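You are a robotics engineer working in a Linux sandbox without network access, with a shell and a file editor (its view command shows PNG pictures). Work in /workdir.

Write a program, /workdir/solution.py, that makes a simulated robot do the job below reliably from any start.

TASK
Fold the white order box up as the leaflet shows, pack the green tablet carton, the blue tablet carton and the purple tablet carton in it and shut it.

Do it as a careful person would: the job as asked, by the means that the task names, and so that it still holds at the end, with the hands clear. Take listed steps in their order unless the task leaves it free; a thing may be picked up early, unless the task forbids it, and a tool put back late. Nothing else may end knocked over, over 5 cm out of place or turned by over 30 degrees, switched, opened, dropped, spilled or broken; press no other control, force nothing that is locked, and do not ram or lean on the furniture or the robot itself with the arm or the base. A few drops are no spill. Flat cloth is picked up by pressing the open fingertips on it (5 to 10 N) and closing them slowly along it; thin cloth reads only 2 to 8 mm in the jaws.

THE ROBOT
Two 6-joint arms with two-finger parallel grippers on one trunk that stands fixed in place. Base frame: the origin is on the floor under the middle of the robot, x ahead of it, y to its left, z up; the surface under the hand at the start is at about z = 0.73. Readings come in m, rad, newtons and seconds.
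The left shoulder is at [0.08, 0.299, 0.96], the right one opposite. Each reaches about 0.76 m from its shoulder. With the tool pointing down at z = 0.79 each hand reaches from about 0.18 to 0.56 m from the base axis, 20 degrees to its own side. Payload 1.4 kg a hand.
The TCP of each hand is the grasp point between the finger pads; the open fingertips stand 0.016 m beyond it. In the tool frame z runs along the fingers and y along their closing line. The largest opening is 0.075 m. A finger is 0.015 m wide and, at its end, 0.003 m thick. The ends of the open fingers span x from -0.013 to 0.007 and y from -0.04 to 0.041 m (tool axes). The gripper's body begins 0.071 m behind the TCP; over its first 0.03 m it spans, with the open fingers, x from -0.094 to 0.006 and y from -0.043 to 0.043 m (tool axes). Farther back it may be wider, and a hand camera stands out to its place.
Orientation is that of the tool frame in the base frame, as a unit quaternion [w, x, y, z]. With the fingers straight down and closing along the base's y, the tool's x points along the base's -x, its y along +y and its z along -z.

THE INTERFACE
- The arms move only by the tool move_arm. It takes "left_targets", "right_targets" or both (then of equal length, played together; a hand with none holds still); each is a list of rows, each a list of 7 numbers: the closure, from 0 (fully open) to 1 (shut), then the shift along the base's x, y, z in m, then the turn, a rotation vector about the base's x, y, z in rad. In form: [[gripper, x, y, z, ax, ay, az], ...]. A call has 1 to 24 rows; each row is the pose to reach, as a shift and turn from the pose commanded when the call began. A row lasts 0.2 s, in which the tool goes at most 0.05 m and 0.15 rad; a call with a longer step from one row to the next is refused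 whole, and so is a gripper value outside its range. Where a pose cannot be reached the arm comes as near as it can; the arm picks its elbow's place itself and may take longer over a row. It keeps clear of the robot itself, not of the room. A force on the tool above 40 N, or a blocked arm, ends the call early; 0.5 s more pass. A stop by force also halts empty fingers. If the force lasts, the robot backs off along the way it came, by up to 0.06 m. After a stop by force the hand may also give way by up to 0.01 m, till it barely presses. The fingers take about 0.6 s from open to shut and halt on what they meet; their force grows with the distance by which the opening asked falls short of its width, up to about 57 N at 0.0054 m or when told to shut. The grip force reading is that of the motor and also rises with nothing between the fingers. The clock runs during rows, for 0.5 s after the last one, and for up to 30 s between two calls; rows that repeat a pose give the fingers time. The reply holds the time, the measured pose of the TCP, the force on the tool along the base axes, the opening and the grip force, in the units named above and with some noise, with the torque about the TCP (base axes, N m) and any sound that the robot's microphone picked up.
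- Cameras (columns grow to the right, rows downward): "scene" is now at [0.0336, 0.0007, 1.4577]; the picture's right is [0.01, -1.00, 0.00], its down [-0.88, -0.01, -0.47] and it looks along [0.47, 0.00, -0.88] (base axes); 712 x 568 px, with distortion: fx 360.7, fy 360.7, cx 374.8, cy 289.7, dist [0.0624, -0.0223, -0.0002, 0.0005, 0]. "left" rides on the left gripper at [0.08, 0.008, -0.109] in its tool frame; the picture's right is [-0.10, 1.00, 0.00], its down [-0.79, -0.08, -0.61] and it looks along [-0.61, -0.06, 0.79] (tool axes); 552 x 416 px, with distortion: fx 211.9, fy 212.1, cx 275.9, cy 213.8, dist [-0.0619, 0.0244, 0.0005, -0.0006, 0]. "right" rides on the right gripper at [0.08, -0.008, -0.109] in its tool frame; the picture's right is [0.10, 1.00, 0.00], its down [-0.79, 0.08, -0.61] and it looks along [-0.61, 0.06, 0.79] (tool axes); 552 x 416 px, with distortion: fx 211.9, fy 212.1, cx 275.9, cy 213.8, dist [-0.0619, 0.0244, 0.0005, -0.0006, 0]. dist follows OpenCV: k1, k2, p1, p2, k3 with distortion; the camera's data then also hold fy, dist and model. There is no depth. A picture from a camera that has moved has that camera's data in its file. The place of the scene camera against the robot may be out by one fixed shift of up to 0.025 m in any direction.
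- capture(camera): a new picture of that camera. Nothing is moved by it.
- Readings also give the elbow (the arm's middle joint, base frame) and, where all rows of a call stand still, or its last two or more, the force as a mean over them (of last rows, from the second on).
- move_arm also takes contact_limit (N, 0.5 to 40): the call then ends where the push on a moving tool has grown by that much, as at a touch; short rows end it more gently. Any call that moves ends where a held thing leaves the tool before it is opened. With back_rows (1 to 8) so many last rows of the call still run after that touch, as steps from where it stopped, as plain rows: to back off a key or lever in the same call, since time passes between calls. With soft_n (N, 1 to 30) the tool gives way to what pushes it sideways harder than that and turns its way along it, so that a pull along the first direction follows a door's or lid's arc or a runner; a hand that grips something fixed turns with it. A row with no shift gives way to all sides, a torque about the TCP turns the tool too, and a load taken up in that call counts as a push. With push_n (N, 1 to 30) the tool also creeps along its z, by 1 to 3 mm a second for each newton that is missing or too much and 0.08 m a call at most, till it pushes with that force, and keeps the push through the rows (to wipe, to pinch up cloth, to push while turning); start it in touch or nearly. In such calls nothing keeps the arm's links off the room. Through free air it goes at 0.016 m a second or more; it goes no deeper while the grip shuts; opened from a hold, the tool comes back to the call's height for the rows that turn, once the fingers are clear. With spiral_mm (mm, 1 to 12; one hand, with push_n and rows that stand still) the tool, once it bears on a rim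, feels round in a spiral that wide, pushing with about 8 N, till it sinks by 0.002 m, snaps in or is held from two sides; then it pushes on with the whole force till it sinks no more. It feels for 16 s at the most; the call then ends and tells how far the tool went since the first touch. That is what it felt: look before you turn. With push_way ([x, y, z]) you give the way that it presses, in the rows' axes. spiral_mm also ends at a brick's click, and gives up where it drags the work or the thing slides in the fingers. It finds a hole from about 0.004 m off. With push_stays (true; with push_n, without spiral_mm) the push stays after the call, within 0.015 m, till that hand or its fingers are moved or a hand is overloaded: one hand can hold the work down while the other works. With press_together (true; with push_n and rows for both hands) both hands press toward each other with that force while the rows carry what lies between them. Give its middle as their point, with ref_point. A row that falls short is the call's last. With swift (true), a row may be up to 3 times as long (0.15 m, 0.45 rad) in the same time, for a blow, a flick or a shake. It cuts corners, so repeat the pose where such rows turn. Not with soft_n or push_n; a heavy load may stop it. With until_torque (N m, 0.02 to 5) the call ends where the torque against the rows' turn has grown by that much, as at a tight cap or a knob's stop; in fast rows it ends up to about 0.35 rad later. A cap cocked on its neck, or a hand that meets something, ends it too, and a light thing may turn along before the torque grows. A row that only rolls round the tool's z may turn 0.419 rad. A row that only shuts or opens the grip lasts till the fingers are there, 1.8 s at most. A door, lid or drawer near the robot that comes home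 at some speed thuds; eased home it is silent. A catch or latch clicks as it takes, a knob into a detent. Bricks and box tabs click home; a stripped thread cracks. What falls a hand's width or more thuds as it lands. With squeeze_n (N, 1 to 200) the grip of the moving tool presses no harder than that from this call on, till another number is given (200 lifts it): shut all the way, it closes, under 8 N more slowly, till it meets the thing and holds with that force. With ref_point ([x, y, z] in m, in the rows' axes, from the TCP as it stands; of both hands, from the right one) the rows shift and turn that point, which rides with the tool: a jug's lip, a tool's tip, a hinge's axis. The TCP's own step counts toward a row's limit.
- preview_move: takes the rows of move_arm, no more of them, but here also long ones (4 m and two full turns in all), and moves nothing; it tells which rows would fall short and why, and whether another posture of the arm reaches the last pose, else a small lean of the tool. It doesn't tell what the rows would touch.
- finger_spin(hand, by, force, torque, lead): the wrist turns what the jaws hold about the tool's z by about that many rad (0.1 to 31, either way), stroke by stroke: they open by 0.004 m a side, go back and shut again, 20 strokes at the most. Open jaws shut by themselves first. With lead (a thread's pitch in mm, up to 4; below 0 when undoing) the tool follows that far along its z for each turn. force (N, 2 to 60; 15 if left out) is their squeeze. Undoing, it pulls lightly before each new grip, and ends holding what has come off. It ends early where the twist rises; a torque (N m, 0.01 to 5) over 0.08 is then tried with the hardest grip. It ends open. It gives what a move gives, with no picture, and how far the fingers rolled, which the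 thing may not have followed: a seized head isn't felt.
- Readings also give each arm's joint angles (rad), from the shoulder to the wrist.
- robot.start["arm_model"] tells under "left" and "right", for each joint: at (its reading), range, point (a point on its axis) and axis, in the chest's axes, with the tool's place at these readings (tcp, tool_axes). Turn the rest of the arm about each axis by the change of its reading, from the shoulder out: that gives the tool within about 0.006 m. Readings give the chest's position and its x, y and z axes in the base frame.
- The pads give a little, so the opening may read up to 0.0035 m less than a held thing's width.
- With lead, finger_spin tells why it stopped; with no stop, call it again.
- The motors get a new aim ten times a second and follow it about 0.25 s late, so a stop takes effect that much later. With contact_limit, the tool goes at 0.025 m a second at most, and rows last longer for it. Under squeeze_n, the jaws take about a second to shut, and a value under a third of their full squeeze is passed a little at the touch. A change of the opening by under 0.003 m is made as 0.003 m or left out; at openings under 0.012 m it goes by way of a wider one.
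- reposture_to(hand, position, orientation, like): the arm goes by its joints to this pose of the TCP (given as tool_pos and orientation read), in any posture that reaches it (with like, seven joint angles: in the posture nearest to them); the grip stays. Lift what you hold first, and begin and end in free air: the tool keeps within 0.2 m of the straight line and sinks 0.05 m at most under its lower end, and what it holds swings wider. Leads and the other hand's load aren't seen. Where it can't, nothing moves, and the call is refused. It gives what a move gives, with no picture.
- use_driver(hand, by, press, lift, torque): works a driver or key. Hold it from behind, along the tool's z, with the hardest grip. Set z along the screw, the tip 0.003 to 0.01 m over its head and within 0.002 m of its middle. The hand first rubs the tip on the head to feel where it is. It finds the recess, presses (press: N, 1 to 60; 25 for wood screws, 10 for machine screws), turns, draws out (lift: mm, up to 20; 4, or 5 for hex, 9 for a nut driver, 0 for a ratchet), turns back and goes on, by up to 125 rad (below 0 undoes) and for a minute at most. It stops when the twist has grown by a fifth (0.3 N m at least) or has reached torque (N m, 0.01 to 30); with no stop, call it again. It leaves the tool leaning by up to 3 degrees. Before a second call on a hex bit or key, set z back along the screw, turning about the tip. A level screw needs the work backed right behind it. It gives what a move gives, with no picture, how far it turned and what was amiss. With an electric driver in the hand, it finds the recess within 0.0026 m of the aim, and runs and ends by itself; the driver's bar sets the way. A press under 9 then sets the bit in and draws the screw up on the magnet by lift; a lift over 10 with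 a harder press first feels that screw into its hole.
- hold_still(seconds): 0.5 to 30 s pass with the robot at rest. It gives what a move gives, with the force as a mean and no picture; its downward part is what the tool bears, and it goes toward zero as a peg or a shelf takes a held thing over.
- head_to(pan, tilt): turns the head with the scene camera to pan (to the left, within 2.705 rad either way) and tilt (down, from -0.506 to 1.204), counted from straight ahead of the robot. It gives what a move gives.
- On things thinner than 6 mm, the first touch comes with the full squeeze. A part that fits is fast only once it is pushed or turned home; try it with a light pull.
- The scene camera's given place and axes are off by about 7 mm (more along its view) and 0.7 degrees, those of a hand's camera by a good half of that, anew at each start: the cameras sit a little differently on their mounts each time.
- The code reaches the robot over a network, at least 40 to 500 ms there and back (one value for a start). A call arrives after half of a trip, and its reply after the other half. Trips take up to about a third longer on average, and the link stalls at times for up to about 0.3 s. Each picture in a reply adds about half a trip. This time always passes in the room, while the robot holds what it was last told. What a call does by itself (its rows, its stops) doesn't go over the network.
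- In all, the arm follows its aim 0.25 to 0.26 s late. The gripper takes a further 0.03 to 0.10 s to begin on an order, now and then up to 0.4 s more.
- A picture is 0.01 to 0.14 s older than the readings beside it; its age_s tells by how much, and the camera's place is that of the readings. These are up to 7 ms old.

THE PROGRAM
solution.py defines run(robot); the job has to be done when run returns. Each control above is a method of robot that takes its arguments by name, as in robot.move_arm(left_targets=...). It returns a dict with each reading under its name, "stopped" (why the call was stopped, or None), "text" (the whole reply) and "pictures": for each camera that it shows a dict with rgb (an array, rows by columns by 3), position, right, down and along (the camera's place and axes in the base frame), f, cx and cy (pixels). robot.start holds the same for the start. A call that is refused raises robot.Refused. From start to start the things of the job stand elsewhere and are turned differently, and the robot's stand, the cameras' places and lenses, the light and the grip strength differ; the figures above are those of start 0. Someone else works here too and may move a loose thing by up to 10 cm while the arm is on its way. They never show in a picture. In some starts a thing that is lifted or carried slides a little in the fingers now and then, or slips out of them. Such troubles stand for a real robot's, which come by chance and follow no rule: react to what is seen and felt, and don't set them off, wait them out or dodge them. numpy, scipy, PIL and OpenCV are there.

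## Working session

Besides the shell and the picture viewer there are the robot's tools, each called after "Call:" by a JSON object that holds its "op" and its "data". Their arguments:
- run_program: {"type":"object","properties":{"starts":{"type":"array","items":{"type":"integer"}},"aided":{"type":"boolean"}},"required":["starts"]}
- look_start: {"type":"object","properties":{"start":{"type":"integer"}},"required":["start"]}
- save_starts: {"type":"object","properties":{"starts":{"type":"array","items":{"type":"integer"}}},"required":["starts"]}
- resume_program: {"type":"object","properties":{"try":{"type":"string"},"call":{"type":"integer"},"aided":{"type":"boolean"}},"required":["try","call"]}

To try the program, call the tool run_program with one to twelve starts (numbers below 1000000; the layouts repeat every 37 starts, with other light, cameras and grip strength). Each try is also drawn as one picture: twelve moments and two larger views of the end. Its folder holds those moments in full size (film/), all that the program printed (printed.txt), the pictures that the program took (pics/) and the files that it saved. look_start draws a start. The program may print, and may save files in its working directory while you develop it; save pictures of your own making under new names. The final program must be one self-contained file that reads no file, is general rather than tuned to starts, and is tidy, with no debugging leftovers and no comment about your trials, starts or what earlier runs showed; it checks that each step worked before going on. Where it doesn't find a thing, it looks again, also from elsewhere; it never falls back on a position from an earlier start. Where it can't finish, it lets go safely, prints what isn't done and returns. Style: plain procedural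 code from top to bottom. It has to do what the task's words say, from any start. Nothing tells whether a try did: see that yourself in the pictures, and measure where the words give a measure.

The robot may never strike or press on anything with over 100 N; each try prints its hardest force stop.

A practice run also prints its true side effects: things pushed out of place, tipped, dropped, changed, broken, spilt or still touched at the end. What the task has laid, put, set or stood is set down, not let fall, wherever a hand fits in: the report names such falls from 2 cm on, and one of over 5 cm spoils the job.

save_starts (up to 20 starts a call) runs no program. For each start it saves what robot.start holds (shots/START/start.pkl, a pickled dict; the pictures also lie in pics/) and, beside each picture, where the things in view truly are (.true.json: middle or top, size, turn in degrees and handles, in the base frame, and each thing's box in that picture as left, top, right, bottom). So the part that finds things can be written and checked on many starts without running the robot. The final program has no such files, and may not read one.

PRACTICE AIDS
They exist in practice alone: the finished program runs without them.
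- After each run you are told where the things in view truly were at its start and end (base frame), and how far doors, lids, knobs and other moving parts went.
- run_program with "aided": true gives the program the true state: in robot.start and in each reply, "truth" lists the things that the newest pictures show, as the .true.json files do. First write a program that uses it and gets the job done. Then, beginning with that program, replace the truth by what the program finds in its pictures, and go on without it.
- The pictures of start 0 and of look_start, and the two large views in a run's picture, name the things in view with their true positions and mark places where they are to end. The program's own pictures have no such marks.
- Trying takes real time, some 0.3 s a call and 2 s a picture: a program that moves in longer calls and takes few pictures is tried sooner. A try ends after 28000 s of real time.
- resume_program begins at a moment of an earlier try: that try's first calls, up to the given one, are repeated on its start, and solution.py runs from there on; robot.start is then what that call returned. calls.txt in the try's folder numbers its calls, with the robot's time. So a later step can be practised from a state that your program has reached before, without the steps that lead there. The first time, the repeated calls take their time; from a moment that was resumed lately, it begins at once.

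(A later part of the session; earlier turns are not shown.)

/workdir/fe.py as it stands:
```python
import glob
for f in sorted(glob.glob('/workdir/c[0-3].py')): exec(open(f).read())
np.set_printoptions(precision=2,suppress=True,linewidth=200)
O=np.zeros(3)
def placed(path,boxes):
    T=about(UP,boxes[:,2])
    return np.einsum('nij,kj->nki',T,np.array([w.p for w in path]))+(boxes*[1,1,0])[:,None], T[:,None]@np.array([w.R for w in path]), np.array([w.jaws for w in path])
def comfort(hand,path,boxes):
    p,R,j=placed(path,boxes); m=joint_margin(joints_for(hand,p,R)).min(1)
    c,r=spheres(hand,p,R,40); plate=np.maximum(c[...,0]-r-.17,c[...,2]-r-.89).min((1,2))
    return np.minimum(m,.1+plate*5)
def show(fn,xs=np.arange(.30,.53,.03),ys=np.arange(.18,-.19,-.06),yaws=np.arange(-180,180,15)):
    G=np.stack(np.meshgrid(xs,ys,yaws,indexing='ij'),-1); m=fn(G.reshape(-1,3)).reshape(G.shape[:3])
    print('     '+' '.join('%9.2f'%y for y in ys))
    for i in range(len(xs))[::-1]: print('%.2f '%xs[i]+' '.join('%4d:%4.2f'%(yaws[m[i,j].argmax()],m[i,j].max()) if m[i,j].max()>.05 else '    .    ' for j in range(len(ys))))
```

Call:
{"op": "run_program", "data": {"starts": [39,45,46,47,48,57,60,65], "aided": true}}

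```text
start 39: the program ran to its end; ended at 66 s after 31 calls; force stops 0; side effects: none; picture: runs/058_start39/film.png
truly, at the start (base frame, m): white order box middle [0.411, 0.079, 0.731], turned -93.0 degrees; green tablet carton middle [0.405, 0.28, 0.738], turned -38.0 degrees; white order box inside top [0.413, 0.079, 0.733], turned -93.0 degrees; blue tablet carton middle [0.623, 0.24, 0.738], turned 139.0 degrees; purple tablet carton middle [0.365, -0.146, 0.738], turned 128.0 degrees; white order box left front ear middle [0.339, 0.19, 0.731], turned to -0.0 degrees (shut 90.0, open 0.0); white order box right front ear middle [0.326, -0.023, 0.731], turned to -0.0 degrees (shut 90.0, open 0.0); white order box left side middle [0.418, 0.186, 0.731], turned to 0.0 degrees (shut 90.0, open 0.0); white order box inner wall middle [0.287, 0.086, 0.731], turned to -0.0 degrees (shut 90.0, open 0.0); white order box wall top middle [0.31, 0.085, 0.731], turned to -0.0 degrees (shut 90.0, open 0.0); white order box right side middle [0.405, -0.028, 0.731], turned to 0.0 degrees (shut 90.0, open 0.0); white order box front wall middle [0.334, 0.083, 0.731], turned to -0.0 degrees (shut 90.0, open 0.0); white order box left back ear middle [0.494, 0.181, 0.731], turned to 0.0 degrees (shut 90.0, open 0.0); white order box right back ear middle [0.482, -0.032, 0.731], turned to 0.0 degrees (shut 90.0, open 0.0); white order box back wall middle [0.489, 0.074, 0.731], turned to -0.0 degrees (shut 90.0, open 0.0); white order box left lid wing middle [0.568, 0.167, 0.731], turned to 0.0 degrees (shut 90.0, open 0.0)
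truly, at the end (base frame, m): white order box middle [0.411, 0.079, 0.731], turned -93.0 degrees; green tablet carton middle [0.405, 0.28, 0.738], turned -38.0 degrees; white order box inside top [0.413, 0.079, 0.733], turned -93.0 degrees; blue tablet carton middle [0.623, 0.24, 0.738], turned 139.0 degrees; purple tablet carton middle [0.365, -0.146, 0.738], turned 128.0 degrees; grooved post middle [0.493, -0.374, 0.794], turned -90.0 degrees; grooved post middle [0.493, -0.43, 0.794], turned -90.0 degrees; white order box left front ear middle [0.339, 0.19, 0.731], turned to -0.0 degrees (shut 90.0, open 0.0); grooved post middle [0.493, -0.486, 0.794], turned -90.0 degrees; peg board middle [0.493, -0.43, 0.744], turned -90.0 degrees; white order box left side middle [0.418, 0.186, 0.731], turned to 0.0 degrees (shut 90.0, open 0.0); white order box inner wall middle [0.287, 0.086, 0.731], turned to -0.0 degrees (shut 90.0, open 0.0); white order box wall top middle [0.31, 0.085, 0.731], turned to -0.0 degrees (shut 90.0, open 0.0); white order box left back ear middle [0.494, 0.181, 0.731], turned to 0.0 degrees (shut 90.0, open 0.0); white order box front wall middle [0.334, 0.083, 0.731], turned to -0.0 degrees (shut 90.0, open 0.0); battery middle [0.603, -0.423, 0.755], turned -90.0 degrees
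truly, parts that move: white order box left front ear turns from 90 (shut) to 0 (open) degrees: -0 at the start, -0 to -0 on the way, -0 at the end; white order box right front ear turns from 90 (shut) to 0 (open) degrees: -0 at the start, -0 to -0 on the way, -0 at the end; white order box left side turns from 90 (shut) to 0 (open) degrees: 0 at the start, 0 to 0 on the way, 0 at the end; white order box inner wall turns from 90 (shut) to 0 (open) degrees: -0 at the start, -0 to -0 on the way, -0 at the end; white order box wall top turns from 90 (shut) to 0 (open) degrees: -0 at the start, -0 to -0 on the way, -0 at the end; white order box right side turns from 90 (shut) to 0 (open) degrees: 0 at the start, 0 to 0 on the way, 0 at the end; white order box front wall turns from 90 (shut) to 0 (open) degrees: -0 at the start, -0 to -0 on the way, -0 at the end; white order box left back ear turns from 90 (shut) to 0 (open) degrees: 0 at the start, 0 to 0 on the way, 0 at the end

start 45: the program ran to its end; ended at 73 s after 34 calls; force stops 0; side effects: none; picture: runs/058_start45/film.png
truly, at the start (base frame, m): white order box middle [0.263, -0.102, 0.731], turned -150.0 degrees; green tablet carton middle [0.366, 0.074, 0.738], turned -82.0 degrees; white order box inside top [0.263, -0.103, 0.733], turned -150.0 degrees; blue tablet carton middle [0.518, -0.12, 0.738], turned -55.0 degrees; white order box front wall middle [0.224, -0.034, 0.731], turned to -0.0 degrees (shut 90.0, open 0.0); white order box wall top middle [0.213, -0.014, 0.731], turned to -0.0 degrees (shut 90.0, open 0.0); white order box left front ear middle [0.316, 0.02, 0.731], turned to -0.0 degrees (shut 90.0, open 0.0); white order box inner wall middle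 [0.201, 0.007, 0.731], turned to -0.0 degrees (shut 90.0, open 0.0); white order box left side middle [0.356, -0.049, 0.731], turned to 0.0 degrees (shut 90.0, open 0.0); white order box back wall middle [0.301, -0.169, 0.731], turned to -0.0 degrees (shut 90.0, open 0.0); white order box left back ear middle [0.393, -0.115, 0.731], turned to 0.0 degrees (shut 90.0, open 0.0); white order box right side middle [0.169, -0.155, 0.731], turned to 0.0 degrees (shut 90.0, open 0.0); white order box lid flap middle [0.37, -0.29, 0.731], turned to 0.0 degrees (shut 90.0, open 0.0); leaflet middle [0.557, -0.411, 0.863], turned -147.0 degrees; white order box right lid wing middle [0.253, -0.281, 0.731], turned to 0.0 degrees (shut 90.0, open 0.0); white order box right back ear middle [0.208, -0.221, 0.731], turned to 0.0 degrees (shut 90.0, open 0.0)
truly, at the end (base frame, m): white order box middle [0.263, -0.102, 0.731], turned -150.0 degrees; green tablet carton middle [0.366, 0.074, 0.738], turned -82.0 degrees; white order box inside top [0.263, -0.103, 0.733], turned -150.0 degrees; blue tablet carton middle [0.518, -0.12, 0.738], turned -55.0 degrees; purple tablet carton middle [0.098, -0.489, 0.738], turned -33.0 degrees; white order box right lid wing middle [0.253, -0.281, 0.731], turned to 0.0 degrees (shut 90.0, open 0.0); white order box lid flap middle [0.37, -0.29, 0.731], turned to 0.0 degrees (shut 90.0, open 0.0); white order box right back ear middle [0.208, -0.221, 0.731], turned to 0.0 degrees (shut 90.0, open 0.0); white order box lid middle [0.336, -0.231, 0.731], turned to -0.0 degrees (shut 90.0, open 0.0); white order box back wall middle [0.301, -0.169, 0.731], turned to -0.0 degrees (shut 90.0, open 0.0); white order box right side middle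 [0.169, -0.155, 0.731], turned to 0.0 degrees (shut 90.0, open 0.0); grooved post middle [-0.022, -0.507, 0.794], turned -135.0 degrees; leaflet middle [0.557, -0.411, 0.863], turned -147.0 degrees; white order box left lid wing middle [0.422, -0.186, 0.731], turned to 0.0 degrees (shut 90.0, open 0.0); lamp bar middle [0.096, -0.648, 0.738], turned -135.0 degrees; battery middle [0.021, -0.619, 0.755], turned -135.0 degrees
truly, parts that move: white order box front wall turns from 90 (shut) to 0 (open) degrees: -0 at the start, -0 to -0 on the way, -0 at the end; white order box wall top turns from 90 (shut) to 0 (open) degrees: -0 at the start, -0 to -0 on the way, -0 at the end; white order box left front ear turns from 90 (shut) to 0 (open) degrees: -0 at the start, -0 to -0 on the way, -0 at the end; white order box inner wall turns from 90 (shut) to 0 (open) degrees: -0 at the start, -0 to -0 on the way, -0 at the end; white order box left side turns from 90 (shut) to 0 (open) degrees: 0 at the start, 0 to 0 on the way, 0 at the end; white order box back wall turns from 90 (shut) to 0 (open) degrees: -0 at the start, -0 to -0 on the way, -0 at the end; white order box left back ear turns from 90 (shut) to 0 (open) degrees: 0 at the start, 0 to 0 on the way, 0 at the end; white order box right side turns from 90 (shut) to 0 (open) degrees: 0 at the start, 0 to 0 on the way, 0 at the end

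start 46: the program ran to its end; ended at 49 s after 28 calls; force stops 0; side effects: none; picture: runs/058_start46/film.png
truly, at the start (base frame, m): white order box middle [0.435, -0.032, 0.731], turned -105.0 degrees; green tablet carton middle [0.646, 0.105, 0.738], turned 33.0 degrees; white order box inside top [0.437, -0.032, 0.733], turned -105.0 degrees; blue tablet carton middle [0.542, 0.142, 0.738], turned 168.0 degrees; purple tablet carton middle [0.471, -0.395, 0.738], turned -82.0 degrees; white order box left front ear middle [0.387, 0.092, 0.731], turned to -0.0 degrees (shut 90.0, open 0.0); white order box inner wall middle [0.315, 0.001, 0.731], turned to -0.0 degrees (shut 90.0, open 0.0); white order box wall top middle [0.338, -0.005, 0.731], turned to -0.0 degrees (shut 90.0, open 0.0); white order box front wall middle [0.361, -0.012, 0.731], turned to -0.0 degrees (shut 90.0, open 0.0); white order box left side middle [0.464, 0.071, 0.731], turned to 0.0 degrees (shut 90.0, open 0.0); white order box right front ear middle [0.331, -0.114, 0.731], turned to -0.0 degrees (shut 90.0, open 0.0); white order box right side middle [0.407, -0.135, 0.731], turned to 0.0 degrees (shut 90.0, open 0.0); white order box left back ear middle [0.537, 0.051, 0.731], turned to 0.0 degrees (shut 90.0, open 0.0); white order box back wall middle [0.51, -0.052, 0.731], turned to -0.0 degrees (shut 90.0, open 0.0); white order box right back ear middle [0.481, -0.155, 0.731], turned to 0.0 degrees (shut 90.0, open 0.0); white order box left lid wing middle [0.607, 0.022, 0.731], turned to 0.0 degrees (shut 90.0, open 0.0)
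truly, at the end (base frame, m): white order box middle [0.435, -0.032, 0.731], turned -105.0 degrees; green tablet carton middle [0.646, 0.105, 0.738], turned 33.0 degrees; white order box inside top [0.437, -0.032, 0.733], turned -105.0 degrees; blue tablet carton middle [0.542, 0.142, 0.738], turned 168.0 degrees; purple tablet carton middle [0.471, -0.395, 0.738], turned -82.0 degrees; grooved post middle [0.493, -0.524, 0.794], turned -90.0 degrees; white order box right front ear middle [0.331, -0.114, 0.731], turned to -0.0 degrees (shut 90.0, open 0.0); white order box right side middle [0.407, -0.135, 0.731], turned to 0.0 degrees (shut 90.0, open 0.0); peg board middle [0.493, -0.58, 0.744], turned -90.0 degrees; white order box right back ear middle [0.481, -0.155, 0.731], turned to 0.0 degrees (shut 90.0, open 0.0); white order box left front ear middle [0.387, 0.092, 0.731], turned to -0.0 degrees (shut 90.0, open 0.0); white order box right lid wing middle [0.556, -0.165, 0.731], turned to 0.0 degrees (shut 90.0, open 0.0); white order box left side middle [0.464, 0.071, 0.731], turned to 0.0 degrees (shut 90.0, open 0.0); battery middle [0.603, -0.573, 0.755], turned -90.0 degrees; white order box inner wall middle [0.315, 0.001, 0.731], turned to -0.0 degrees (shut 90.0, open 0.0); white order box front wall middle [0.361, -0.012, 0.731], turned to -0.0 degrees (shut 90.0, open 0.0)
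truly, parts that move: white order box left front ear turns from 90 (shut) to 0 (open) degrees: -0 at the start, -0 to -0 on the way, -0 at the end; white order box inner wall turns from 90 (shut) to 0 (open) degrees: -0 at the start, -0 to -0 on the way, -0 at the end; white order box wall top turns from 90 (shut) to 0 (open) degrees: -0 at the start, -0 to -0 on the way, -0 at the end; white order box front wall turns from 90 (shut) to 0 (open) degrees: -0 at the start, -0 to -0 on the way, -0 at the end; white order box left side turns from 90 (shut) to 0 (open) degrees: 0 at the start, 0 to 0 on the way, 0 at the end; white order box right front ear turns from 90 (shut) to 0 (open) degrees: -0 at the start, -0 to -0 on the way, -0 at the end; white order box right side turns from 90 (shut) to 0 (open) degrees: 0 at the start, 0 to 0 on the way, 0 at the end; white order box left back ear turns from 90 (shut) to 0 (open) degrees: 0 at the start, 0 to 0 on the way, 0 at the end

start 47: the program ran to its end; ended at 67 s after 30 calls; force stops 0; side effects: none; picture: runs/058_start47/film.png
truly, at the start (base frame, m): white order box middle [0.471, -0.092, 0.731], turned 96.0 degrees; green tablet carton middle [0.333, 0.162, 0.738], turned -123.0 degrees; white order box inside top [0.469, -0.092, 0.733], turned 96.0 degrees; blue tablet carton middle [0.219, 0.185, 0.738], turned 126.0 degrees; purple tablet carton middle [0.344, -0.271, 0.738], turned -149.0 degrees; white order box right back ear middle [0.383, 0.006, 0.731], turned to 0.0 degrees (shut 90.0, open 0.0); white order box right lid wing middle [0.309, -0.012, 0.731], turned to 0.0 degrees (shut 90.0, open 0.0); white order box left lid wing middle [0.331, -0.205, 0.731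], turned to 0.0 degrees (shut 90.0, open 0.0); white order box left back ear middle [0.407, -0.206, 0.731], turned to 0.0 degrees (shut 90.0, open 0.0); white order box lid middle [0.323, -0.108, 0.731], turned to -0.0 degrees (shut 90.0, open 0.0); white order box right side middle [0.459, 0.015, 0.731], turned to 0.0 degrees (shut 90.0, open 0.0); white order box back wall middle [0.394, -0.1, 0.731], turned to -0.0 degrees (shut 90.0, open 0.0); white order box lid flap middle [0.256, -0.116, 0.731], turned to 0.0 degrees (shut 90.0, open 0.0); white order box left side middle [0.483, -0.198, 0.731], turned to 0.0 degrees (shut 90.0, open 0.0); white order box right front ear middle [0.537, 0.024, 0.731], turned to -0.0 degrees (shut 90.0, open 0.0); grooved post middle [0.343, -0.474, 0.794], turned -90.0 degrees
truly, at the end (base frame, m): white order box middle [0.471, -0.092, 0.731], turned 96.0 degrees; green tablet carton middle [0.333, 0.162, 0.738], turned -123.0 degrees; white order box inside top [0.469, -0.092, 0.733], turned 96.0 degrees; blue tablet carton middle [0.219, 0.185, 0.738], turned 126.0 degrees; purple tablet carton middle [0.344, -0.271, 0.738], turned -149.0 degrees; grooved post middle [0.343, -0.474, 0.794], turned -90.0 degrees; grooved post middle [0.343, -0.53, 0.794], turned -90.0 degrees; peg board middle [0.343, -0.53, 0.744], turned -90.0 degrees; grooved post middle [0.343, -0.586, 0.794], turned -90.0 degrees; white order box left lid wing middle [0.331, -0.205, 0.731], turned to 0.0 degrees (shut 90.0, open 0.0); battery middle [0.453, -0.523, 0.755], turned -90.0 degrees; white order box left back ear middle [0.407, -0.206, 0.731], turned to 0.0 degrees (shut 90.0, open 0.0); white order box lid flap middle [0.256, -0.116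, 0.731], turned to 0.0 degrees (shut 90.0, open 0.0); white order box lid middle [0.323, -0.108, 0.731], turned to -0.0 degrees (shut 90.0, open 0.0); lamp bar middle [0.526, -0.49, 0.738], turned -90.0 degrees; white order box left side middle [0.483, -0.198, 0.731], turned to 0.0 degrees (shut 90.0, open 0.0)
truly, parts that move: white order box right back ear turns from 90 (shut) to 0 (open) degrees: 0 at the start, 0 to 0 on the way, 0 at the end; white order box right lid wing turns from 90 (shut) to 0 (open) degrees: 0 at the start, 0 to 0 on the way, 0 at the end; white order box left lid wing turns from 90 (shut) to 0 (open) degrees: 0 at the start, 0 to 0 on the way, 0 at the end; white order box left back ear turns from 90 (shut) to 0 (open) degrees: 0 at the start, 0 to 0 on the way, 0 at the end; white order box lid turns from 90 (shut) to 0 (open) degrees: -0 at the start, -0 to -0 on the way, -0 at the end; white order box right side turns from 90 (shut) to 0 (open) degrees: 0 at the start, 0 to 0 on the way, 0 at the end; white order box back wall turns from 90 (shut) to 0 (open) degrees: -0 at the start, -0 to -0 on the way, -0 at the end; white order box lid flap turns from 90 (shut) to 0 (open) degrees: 0 at the start, 0 to 0 on the way, 0 at the end

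start 48: the program ran to its end; ended at 65 s after 32 calls; force stops 0; side effects: none; picture: runs/058_start48/film.png
truly, at the start (base frame, m): white order box middle [0.559, 0.17, 0.731], turned 148.0 degrees; green tablet carton middle [0.385, 0.27, 0.738], turned -175.0 degrees; white order box inside top [0.558, 0.169, 0.733], turned 148.0 degrees; blue tablet carton middle [0.329, 0.001, 0.738], turned -98.0 degrees; purple tablet carton middle [0.377, -0.199, 0.738], turned -51.0 degrees; white order box lid flap middle [0.442, -0.013, 0.731], turned to 0.0 degrees (shut 90.0, open 0.0); white order box right lid wing middle [0.395, 0.094, 0.731], turned to 0.0 degrees (shut 90.0, open 0.0); white order box right back ear middle [0.427, 0.163, 0.731], turned to 0.0 degrees (shut 90.0, open 0.0); white order box lid middle [0.478, 0.044, 0.731], turned to -0.0 degrees (shut 90.0, open 0.0); white order box right side middle [0.468, 0.228, 0.731], turned to 0.0 degrees (shut 90.0, open 0.0); white order box right front ear middle [0.511, 0.294, 0.731], turned to -0.0 degrees (shut 90.0, open 0.0); white order box left lid wing middle [0.559, -0.01, 0.731], turned to 0.0 degrees (shut 90.0, open 0.0); grooved post middle [0.443, -0.374, 0.794], turned -90.0 degrees; white order box back wall middle [0.517, 0.105, 0.731], turned to -0.0 degrees (shut 90.0, open 0.0); grooved post middle [0.443, -0.43, 0.794], turned -90.0 degrees; white order box left back ear middle [0.608, 0.048, 0.731], turned to 0.0 degrees (shut 90.0, open 0.0)
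truly, at the end (base frame, m): white order box middle [0.559, 0.17, 0.731], turned 148.0 degrees; green tablet carton middle [0.385, 0.27, 0.738], turned -175.0 degrees; white order box inside top [0.558, 0.169, 0.733], turned 148.0 degrees; blue tablet carton middle [0.329, 0.001, 0.738], turned -98.0 degrees; purple tablet carton middle [0.377, -0.199, 0.738], turned -51.0 degrees; grooved post middle [0.443, -0.374, 0.794], turned -90.0 degrees; grooved post middle [0.443, -0.43, 0.794], turned -90.0 degrees; grooved post middle [0.443, -0.486, 0.794], turned -90.0 degrees; peg board middle [0.443, -0.43, 0.744], turned -90.0 degrees; white order box right side middle [0.468, 0.228, 0.731], turned to 0.0 degrees (shut 90.0, open 0.0); white order box right front ear middle [0.511, 0.294, 0.731], turned to -0.0 degrees (shut 90.0, open 0.0); white order box right back ear middle [0.427, 0.163, 0.731], turned to 0.0 degrees (shut 90.0, open 0.0); battery middle [0.553, -0.423, 0.755], turned -90.0 degrees; battery middle [0.553, -0.485, 0.755], turned -90.0 degrees; white order box right lid wing middle [0.395, 0.094, 0.731], turned to 0.0 degrees (shut 90.0, open 0.0); white order box front wall middle [0.6, 0.235, 0.731], turned to -0.0 degrees (shut 90.0, open 0.0)
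truly, parts that move: white order box lid flap turns from 90 (shut) to 0 (open) degrees: 0 at the start, 0 to 0 on the way, 0 at the end; white order box right lid wing turns from 90 (shut) to 0 (open) degrees: 0 at the start, 0 to 0 on the way, 0 at the end; white order box right back ear turns from 90 (shut) to 0 (open) degrees: 0 at the start, 0 to 0 on the way, 0 at the end; white order box lid turns from 90 (shut) to 0 (open) degrees: -0 at the start, -0 to -0 on the way, -0 at the end; white order box right side turns from 90 (shut) to 0 (open) degrees: 0 at the start, 0 to 0 on the way, 0 at the end; white order box right front ear turns from 90 (shut) to 0 (open) degrees: -0 at the start, -0 to -0 on the way, -0 at the end; white order box left lid wing turns from 90 (shut) to 0 (open) degrees: 0 at the start, 0 to 0 on the way, 0 at the end; white order box back wall turns from 90 (shut) to 0 (open) degrees: -0 at the start, -0 to -0 on the way, -0 at the end

start 57: the program ran to its end; ended at 64 s after 32 calls; force stops 0; side effects: none; picture: runs/058_start57/film.png
truly, at the start (base frame, m): white order box middle [0.464, 0.116, 0.731], turned -59.0 degrees; green tablet carton middle [0.42, 0.323, 0.738], turned -42.0 degrees; white order box inside top [0.466, 0.117, 0.733], turned -59.0 degrees; blue tablet carton middle [0.719, 0.342, 0.738], turned 117.0 degrees; purple tablet carton middle [0.468, -0.101, 0.738], turned 124.0 degrees; white order box inner wall middle [0.358, 0.052, 0.731], turned to -0.0 degrees (shut 90.0, open 0.0); white order box left side middle [0.409, 0.208, 0.731], turned to 0.0 degrees (shut 90.0, open 0.0); white order box wall top middle [0.378, 0.064, 0.731], turned to -0.0 degrees (shut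 90.0, open 0.0); white order box left front ear middle [0.341, 0.167, 0.731], turned to -0.0 degrees (shut 90.0, open 0.0); white order box left back ear middle [0.474, 0.248, 0.731], turned to 0.0 degrees (shut 90.0, open 0.0); white order box front wall middle [0.398, 0.076, 0.731], turned to -0.0 degrees (shut 90.0, open 0.0); white order box right front ear middle [0.452, -0.016, 0.731], turned to -0.0 degrees (shut 90.0, open 0.0); white order box left lid wing middle [0.544, 0.278, 0.731], turned to 0.0 degrees (shut 90.0, open 0.0); white order box back wall middle [0.53, 0.157, 0.731], turned to -0.0 degrees (shut 90.0, open 0.0); white order box right side middle [0.52, 0.025, 0.731], turned to 0.0 degrees (shut 90.0, open 0.0); white order box lid middle [0.592, 0.194, 0.731], turned to -0.0 degrees (shut 90.0, open 0.0)
truly, at the end (base frame, m): white order box middle [0.464, 0.116, 0.731], turned -59.0 degrees; green tablet carton middle [0.42, 0.323, 0.738], turned -42.0 degrees; white order box inside top [0.466, 0.117, 0.733], turned -59.0 degrees; blue tablet carton middle [0.719, 0.342, 0.738], turned 117.0 degrees; purple tablet carton middle [0.468, -0.101, 0.738], turned 124.0 degrees; white order box left side middle [0.409, 0.208, 0.731], turned to 0.0 degrees (shut 90.0, open 0.0); white order box left front ear middle [0.341, 0.167, 0.731], turned to -0.0 degrees (shut 90.0, open 0.0); grooved post middle [0.543, -0.38, 0.794], turned -90.0 degrees; grooved post middle [0.543, -0.436, 0.794], turned -90.0 degrees; grooved post middle [0.543, -0.324, 0.794], turned -90.0 degrees; white order box left back ear middle [0.474, 0.248, 0.731], turned to 0.0 degrees (shut 90.0, open 0.0); peg board middle [0.543, -0.38, 0.744], turned -90.0 degrees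; white order box left lid wing middle [0.544, 0.278, 0.731], turned to 0.0 degrees (shut 90.0, open 0.0); white order box front wall middle [0.398, 0.076, 0.731], turned to -0.0 degrees (shut 90.0, open 0.0); white order box wall top middle [0.378, 0.064, 0.731], turned to -0.0 degrees (shut 90.0, open 0.0); white order box inner wall middle [0.358, 0.052, 0.731], turned to -0.0 degrees (shut 90.0, open 0.0)
truly, parts that move: white order box inner wall turns from 90 (shut) to 0 (open) degrees: -0 at the start, -0 to -0 on the way, -0 at the end; white order box left side turns from 90 (shut) to 0 (open) degrees: 0 at the start, 0 to 0 on the way, 0 at the end; white order box wall top turns from 90 (shut) to 0 (open) degrees: -0 at the start, -0 to -0 on the way, -0 at the end; white order box left front ear turns from 90 (shut) to 0 (open) degrees: -0 at the start, -0 to -0 on the way, -0 at the end; white order box left back ear turns from 90 (shut) to 0 (open) degrees: 0 at the start, 0 to 0 on the way, 0 at the end; white order box front wall turns from 90 (shut) to 0 (open) degrees: -0 at the start, -0 to -0 on the way, -0 at the end; white order box right front ear turns from 90 (shut) to 0 (open) degrees: -0 at the start, -0 to -0 on the way, -0 at the end; white order box left lid wing turns from 90 (shut) to 0 (open) degrees: 0 at the start, 0 to 0 on the way, 0 at the end

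start 60: the program ran to its end; ended at 49 s after 29 calls; force stops 0; side effects: none; picture: runs/058_start60/film.png
truly, at the start (base frame, m): white order box middle [0.432, -0.127, 0.731], turned 145.0 degrees; green tablet carton middle [0.383, 0.116, 0.738], turned 140.0 degrees; white order box inside top [0.431, -0.129, 0.733], turned 145.0 degrees; blue tablet carton middle [0.665, -0.071, 0.738], turned 174.0 degrees; purple tablet carton middle [0.489, -0.418, 0.738], turned -158.0 degrees; white order box lid middle [0.346, -0.249, 0.731], turned to -0.0 degrees (shut 90.0, open 0.0); white order box right lid wing middle [0.265, -0.196, 0.731], turned to 0.0 degrees (shut 90.0, open 0.0); white order box back wall middle [0.387, -0.19, 0.731], turned to -0.0 degrees (shut 90.0, open 0.0); white order box lid flap middle [0.307, -0.305, 0.731], turned to 0.0 degrees (shut 90.0, open 0.0); white order box right back ear middle [0.3, -0.128, 0.731], turned to 0.0 degrees (shut 90.0, open 0.0); white order box left lid wing middle [0.423, -0.307, 0.731], turned to 0.0 degrees (shut 90.0, open 0.0); white order box left back ear middle [0.475, -0.251, 0.731], turned to 0.0 degrees (shut 90.0, open 0.0); white order box right side middle [0.344, -0.066, 0.731], turned to 0.0 degrees (shut 90.0, open 0.0); white order box left side middle [0.519, -0.189, 0.731], turned to 0.0 degrees (shut 90.0, open 0.0); white order box front wall middle [0.476, -0.064, 0.731], turned to -0.0 degrees (shut 90.0, open 0.0); white order box right front ear middle [0.39, -0.001, 0.731], turned to -0.0 degrees (shut 90.0, open 0.0)
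truly, at the end (base frame, m): white order box middle [0.432, -0.127, 0.731], turned 145.0 degrees; green tablet carton middle [0.383, 0.116, 0.738], turned 140.0 degrees; white order box inside top [0.431, -0.129, 0.733], turned 145.0 degrees; blue tablet carton middle [0.665, -0.071, 0.738], turned 174.0 degrees; purple tablet carton middle [0.489, -0.418, 0.738], turned -158.0 degrees; white order box lid flap middle [0.307, -0.305, 0.731], turned to 0.0 degrees (shut 90.0, open 0.0); white order box lid middle [0.346, -0.249, 0.731], turned to -0.0 degrees (shut 90.0, open 0.0); white order box left lid wing middle [0.423, -0.307, 0.731], turned to 0.0 degrees (shut 90.0, open 0.0); grooved post middle [0.443, -0.524, 0.794], turned -90.0 degrees; white order box right lid wing middle [0.265, -0.196, 0.731], turned to 0.0 degrees (shut 90.0, open 0.0); white order box back wall middle [0.387, -0.19, 0.731], turned to -0.0 degrees (shut 90.0, open 0.0); grooved post middle [0.443, -0.58, 0.794], turned -90.0 degrees; white order box left back ear middle [0.475, -0.251, 0.731], turned to 0.0 degrees (shut 90.0, open 0.0); white order box right back ear middle [0.3, -0.128, 0.731], turned to 0.0 degrees (shut 90.0, open 0.0); peg board middle [0.443, -0.58, 0.744], turned -90.0 degrees; grooved post middle [0.443, -0.636, 0.794], turned -90.0 degrees
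truly, parts that move: white order box lid turns from 90 (shut) to 0 (open) degrees: -0 at the start, -0 to -0 on the way, -0 at the end; white order box right lid wing turns from 90 (shut) to 0 (open) degrees: 0 at the start, 0 to 0 on the way, 0 at the end; white order box back wall turns from 90 (shut) to 0 (open) degrees: -0 at the start, -0 to -0 on the way, -0 at the end; white order box lid flap turns from 90 (shut) to 0 (open) degrees: 0 at the start, 0 to 0 on the way, 0 at the end; white order box right back ear turns from 90 (shut) to 0 (open) degrees: 0 at the start, 0 to 0 on the way, 0 at the end; white order box left lid wing turns from 90 (shut) to 0 (open) degrees: 0 at the start, 0 to 0 on the way, 0 at the end; white order box left back ear turns from 90 (shut) to 0 (open) degrees: 0 at the start, 0 to 0 on the way, 0 at the end; white order box right side turns from 90 (shut) to 0 (open) degrees: 0 at the start, 0 to 0 on the way, 0 at the end

start 65: the program ran to its end; ended at 50 s after 28 calls; force stops 0; side effects: none; picture: runs/058_start65/film.png
truly, at the start (base frame, m): white order box middle [0.333, 0.003, 0.731], turned -106.0 degrees; green tablet carton middle [0.29, 0.258, 0.738], turned -4.0 degrees; white order box inside top [0.335, 0.003, 0.733], turned -106.0 degrees; blue tablet carton middle [0.597, 0.121, 0.738], turned -67.0 degrees; purple tablet carton middle [0.495, -0.277, 0.738], turned 40.0 degrees; white order box left front ear middle [0.288, 0.128, 0.731], turned to -0.0 degrees (shut 90.0, open 0.0); white order box left side middle [0.364, 0.106, 0.731], turned to 0.0 degrees (shut 90.0, open 0.0); white order box right front ear middle [0.227, -0.077, 0.731], turned to -0.0 degrees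 (shut 90.0, open 0.0); white order box left back ear middle [0.437, 0.084, 0.731], turned to 0.0 degrees (shut 90.0, open 0.0); white order box right side middle [0.303, -0.1, 0.731], turned to 0.0 degrees (shut 90.0, open 0.0); white order box front wall middle [0.259, 0.025, 0.731], turned to -0.0 degrees (shut 90.0, open 0.0); white order box wall top middle [0.236, 0.032, 0.731], turned to -0.0 degrees (shut 90.0, open 0.0); white order box right back ear middle [0.376, -0.121, 0.731], turned to 0.0 degrees (shut 90.0, open 0.0); white order box inner wall middle [0.214, 0.038, 0.731], turned to -0.0 degrees (shut 90.0, open 0.0); white order box back wall middle [0.407, -0.019, 0.731], turned to -0.0 degrees (shut 90.0, open 0.0); white order box left lid wing middle [0.506, 0.053, 0.731], turned to 0.0 degrees (shut 90.0, open 0.0)
truly, at the end (base frame, m): white order box middle [0.333, 0.003, 0.731], turned -106.0 degrees; green tablet carton middle [0.29, 0.258, 0.738], turned -4.0 degrees; white order box inside top [0.335, 0.003, 0.733], turned -106.0 degrees; blue tablet carton middle [0.597, 0.121, 0.738], turned -67.0 degrees; purple tablet carton middle [0.495, -0.277, 0.738], turned 40.0 degrees; grooved post middle [0.393, -0.374, 0.794], turned -90.0 degrees; grooved post middle [0.393, -0.43, 0.794], turned -90.0 degrees; grooved post middle [0.393, -0.486, 0.794], turned -90.0 degrees; peg board middle [0.393, -0.43, 0.744], turned -90.0 degrees; battery middle [0.503, -0.423, 0.755], turned -90.0 degrees; battery middle [0.503, -0.485, 0.755], turned -90.0 degrees; white order box left front ear middle [0.288, 0.128, 0.731], turned to -0.0 degrees (shut 90.0, open 0.0); white order box right back ear middle [0.376, -0.121, 0.731], turned to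 0.0 degrees (shut 90.0, open 0.0); white order box right side middle [0.303, -0.1, 0.731], turned to 0.0 degrees (shut 90.0, open 0.0); white order box left side middle [0.364, 0.106, 0.731], turned to 0.0 degrees (shut 90.0, open 0.0); lamp bar middle [0.576, -0.39, 0.738], turned -90.0 degrees
truly, parts that move: white order box left front ear turns from 90 (shut) to 0 (open) degrees: -0 at the start, -0 to -0 on the way, -0 at the end; white order box left side turns from 90 (shut) to 0 (open) degrees: 0 at the start, 0 to 0 on the way, 0 at the end; white order box right front ear turns from 90 (shut) to 0 (open) degrees: -0 at the start, -0 to -0 on the way, -0 at the end; white order box left back ear turns from 90 (shut) to 0 (open) degrees: 0 at the start, 0 to 0 on the way, 0 at the end; white order box right side turns from 90 (shut) to 0 (open) degrees: 0 at the start, 0 to 0 on the way, 0 at the end; white order box front wall turns from 90 (shut) to 0 (open) degrees: -0 at the start, -0 to -0 on the way, -0 at the end; white order box wall top turns from 90 (shut) to 0 (open) degrees: -0 at the start, -0 to -0 on the way, -0 at the end; white order box right back ear turns from 90 (shut) to 0 (open) degrees: 0 at the start, 0 to 0 on the way, 0 at the end
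```

```bash
cd /workdir && ls && wc -l c1.py c2.py c3.py dev.py m2.py m4.py m5.py fe.py
```

```text
__pycache__
an.py
c1.py
c2.py
c3.py
dev.py
fe.py
geo.py
l2.sh
lg.sh
lib2.py
m1.py
m2.py
m3.py
m4.py
m5.py
mk.py
mock.py
old
ops3.py
pics
runs
shots
solution.py
start0
t1.py
t2.py
t3.py
t4.py
t5.py
t6.py
top.py
vis.py
vt.py
  253 c1.py
  389 c2.py
  391 c3.py
   48 dev.py
   30 m2.py
   50 m4.py
   21 m5.py
   15 fe.py
 1197 total
```

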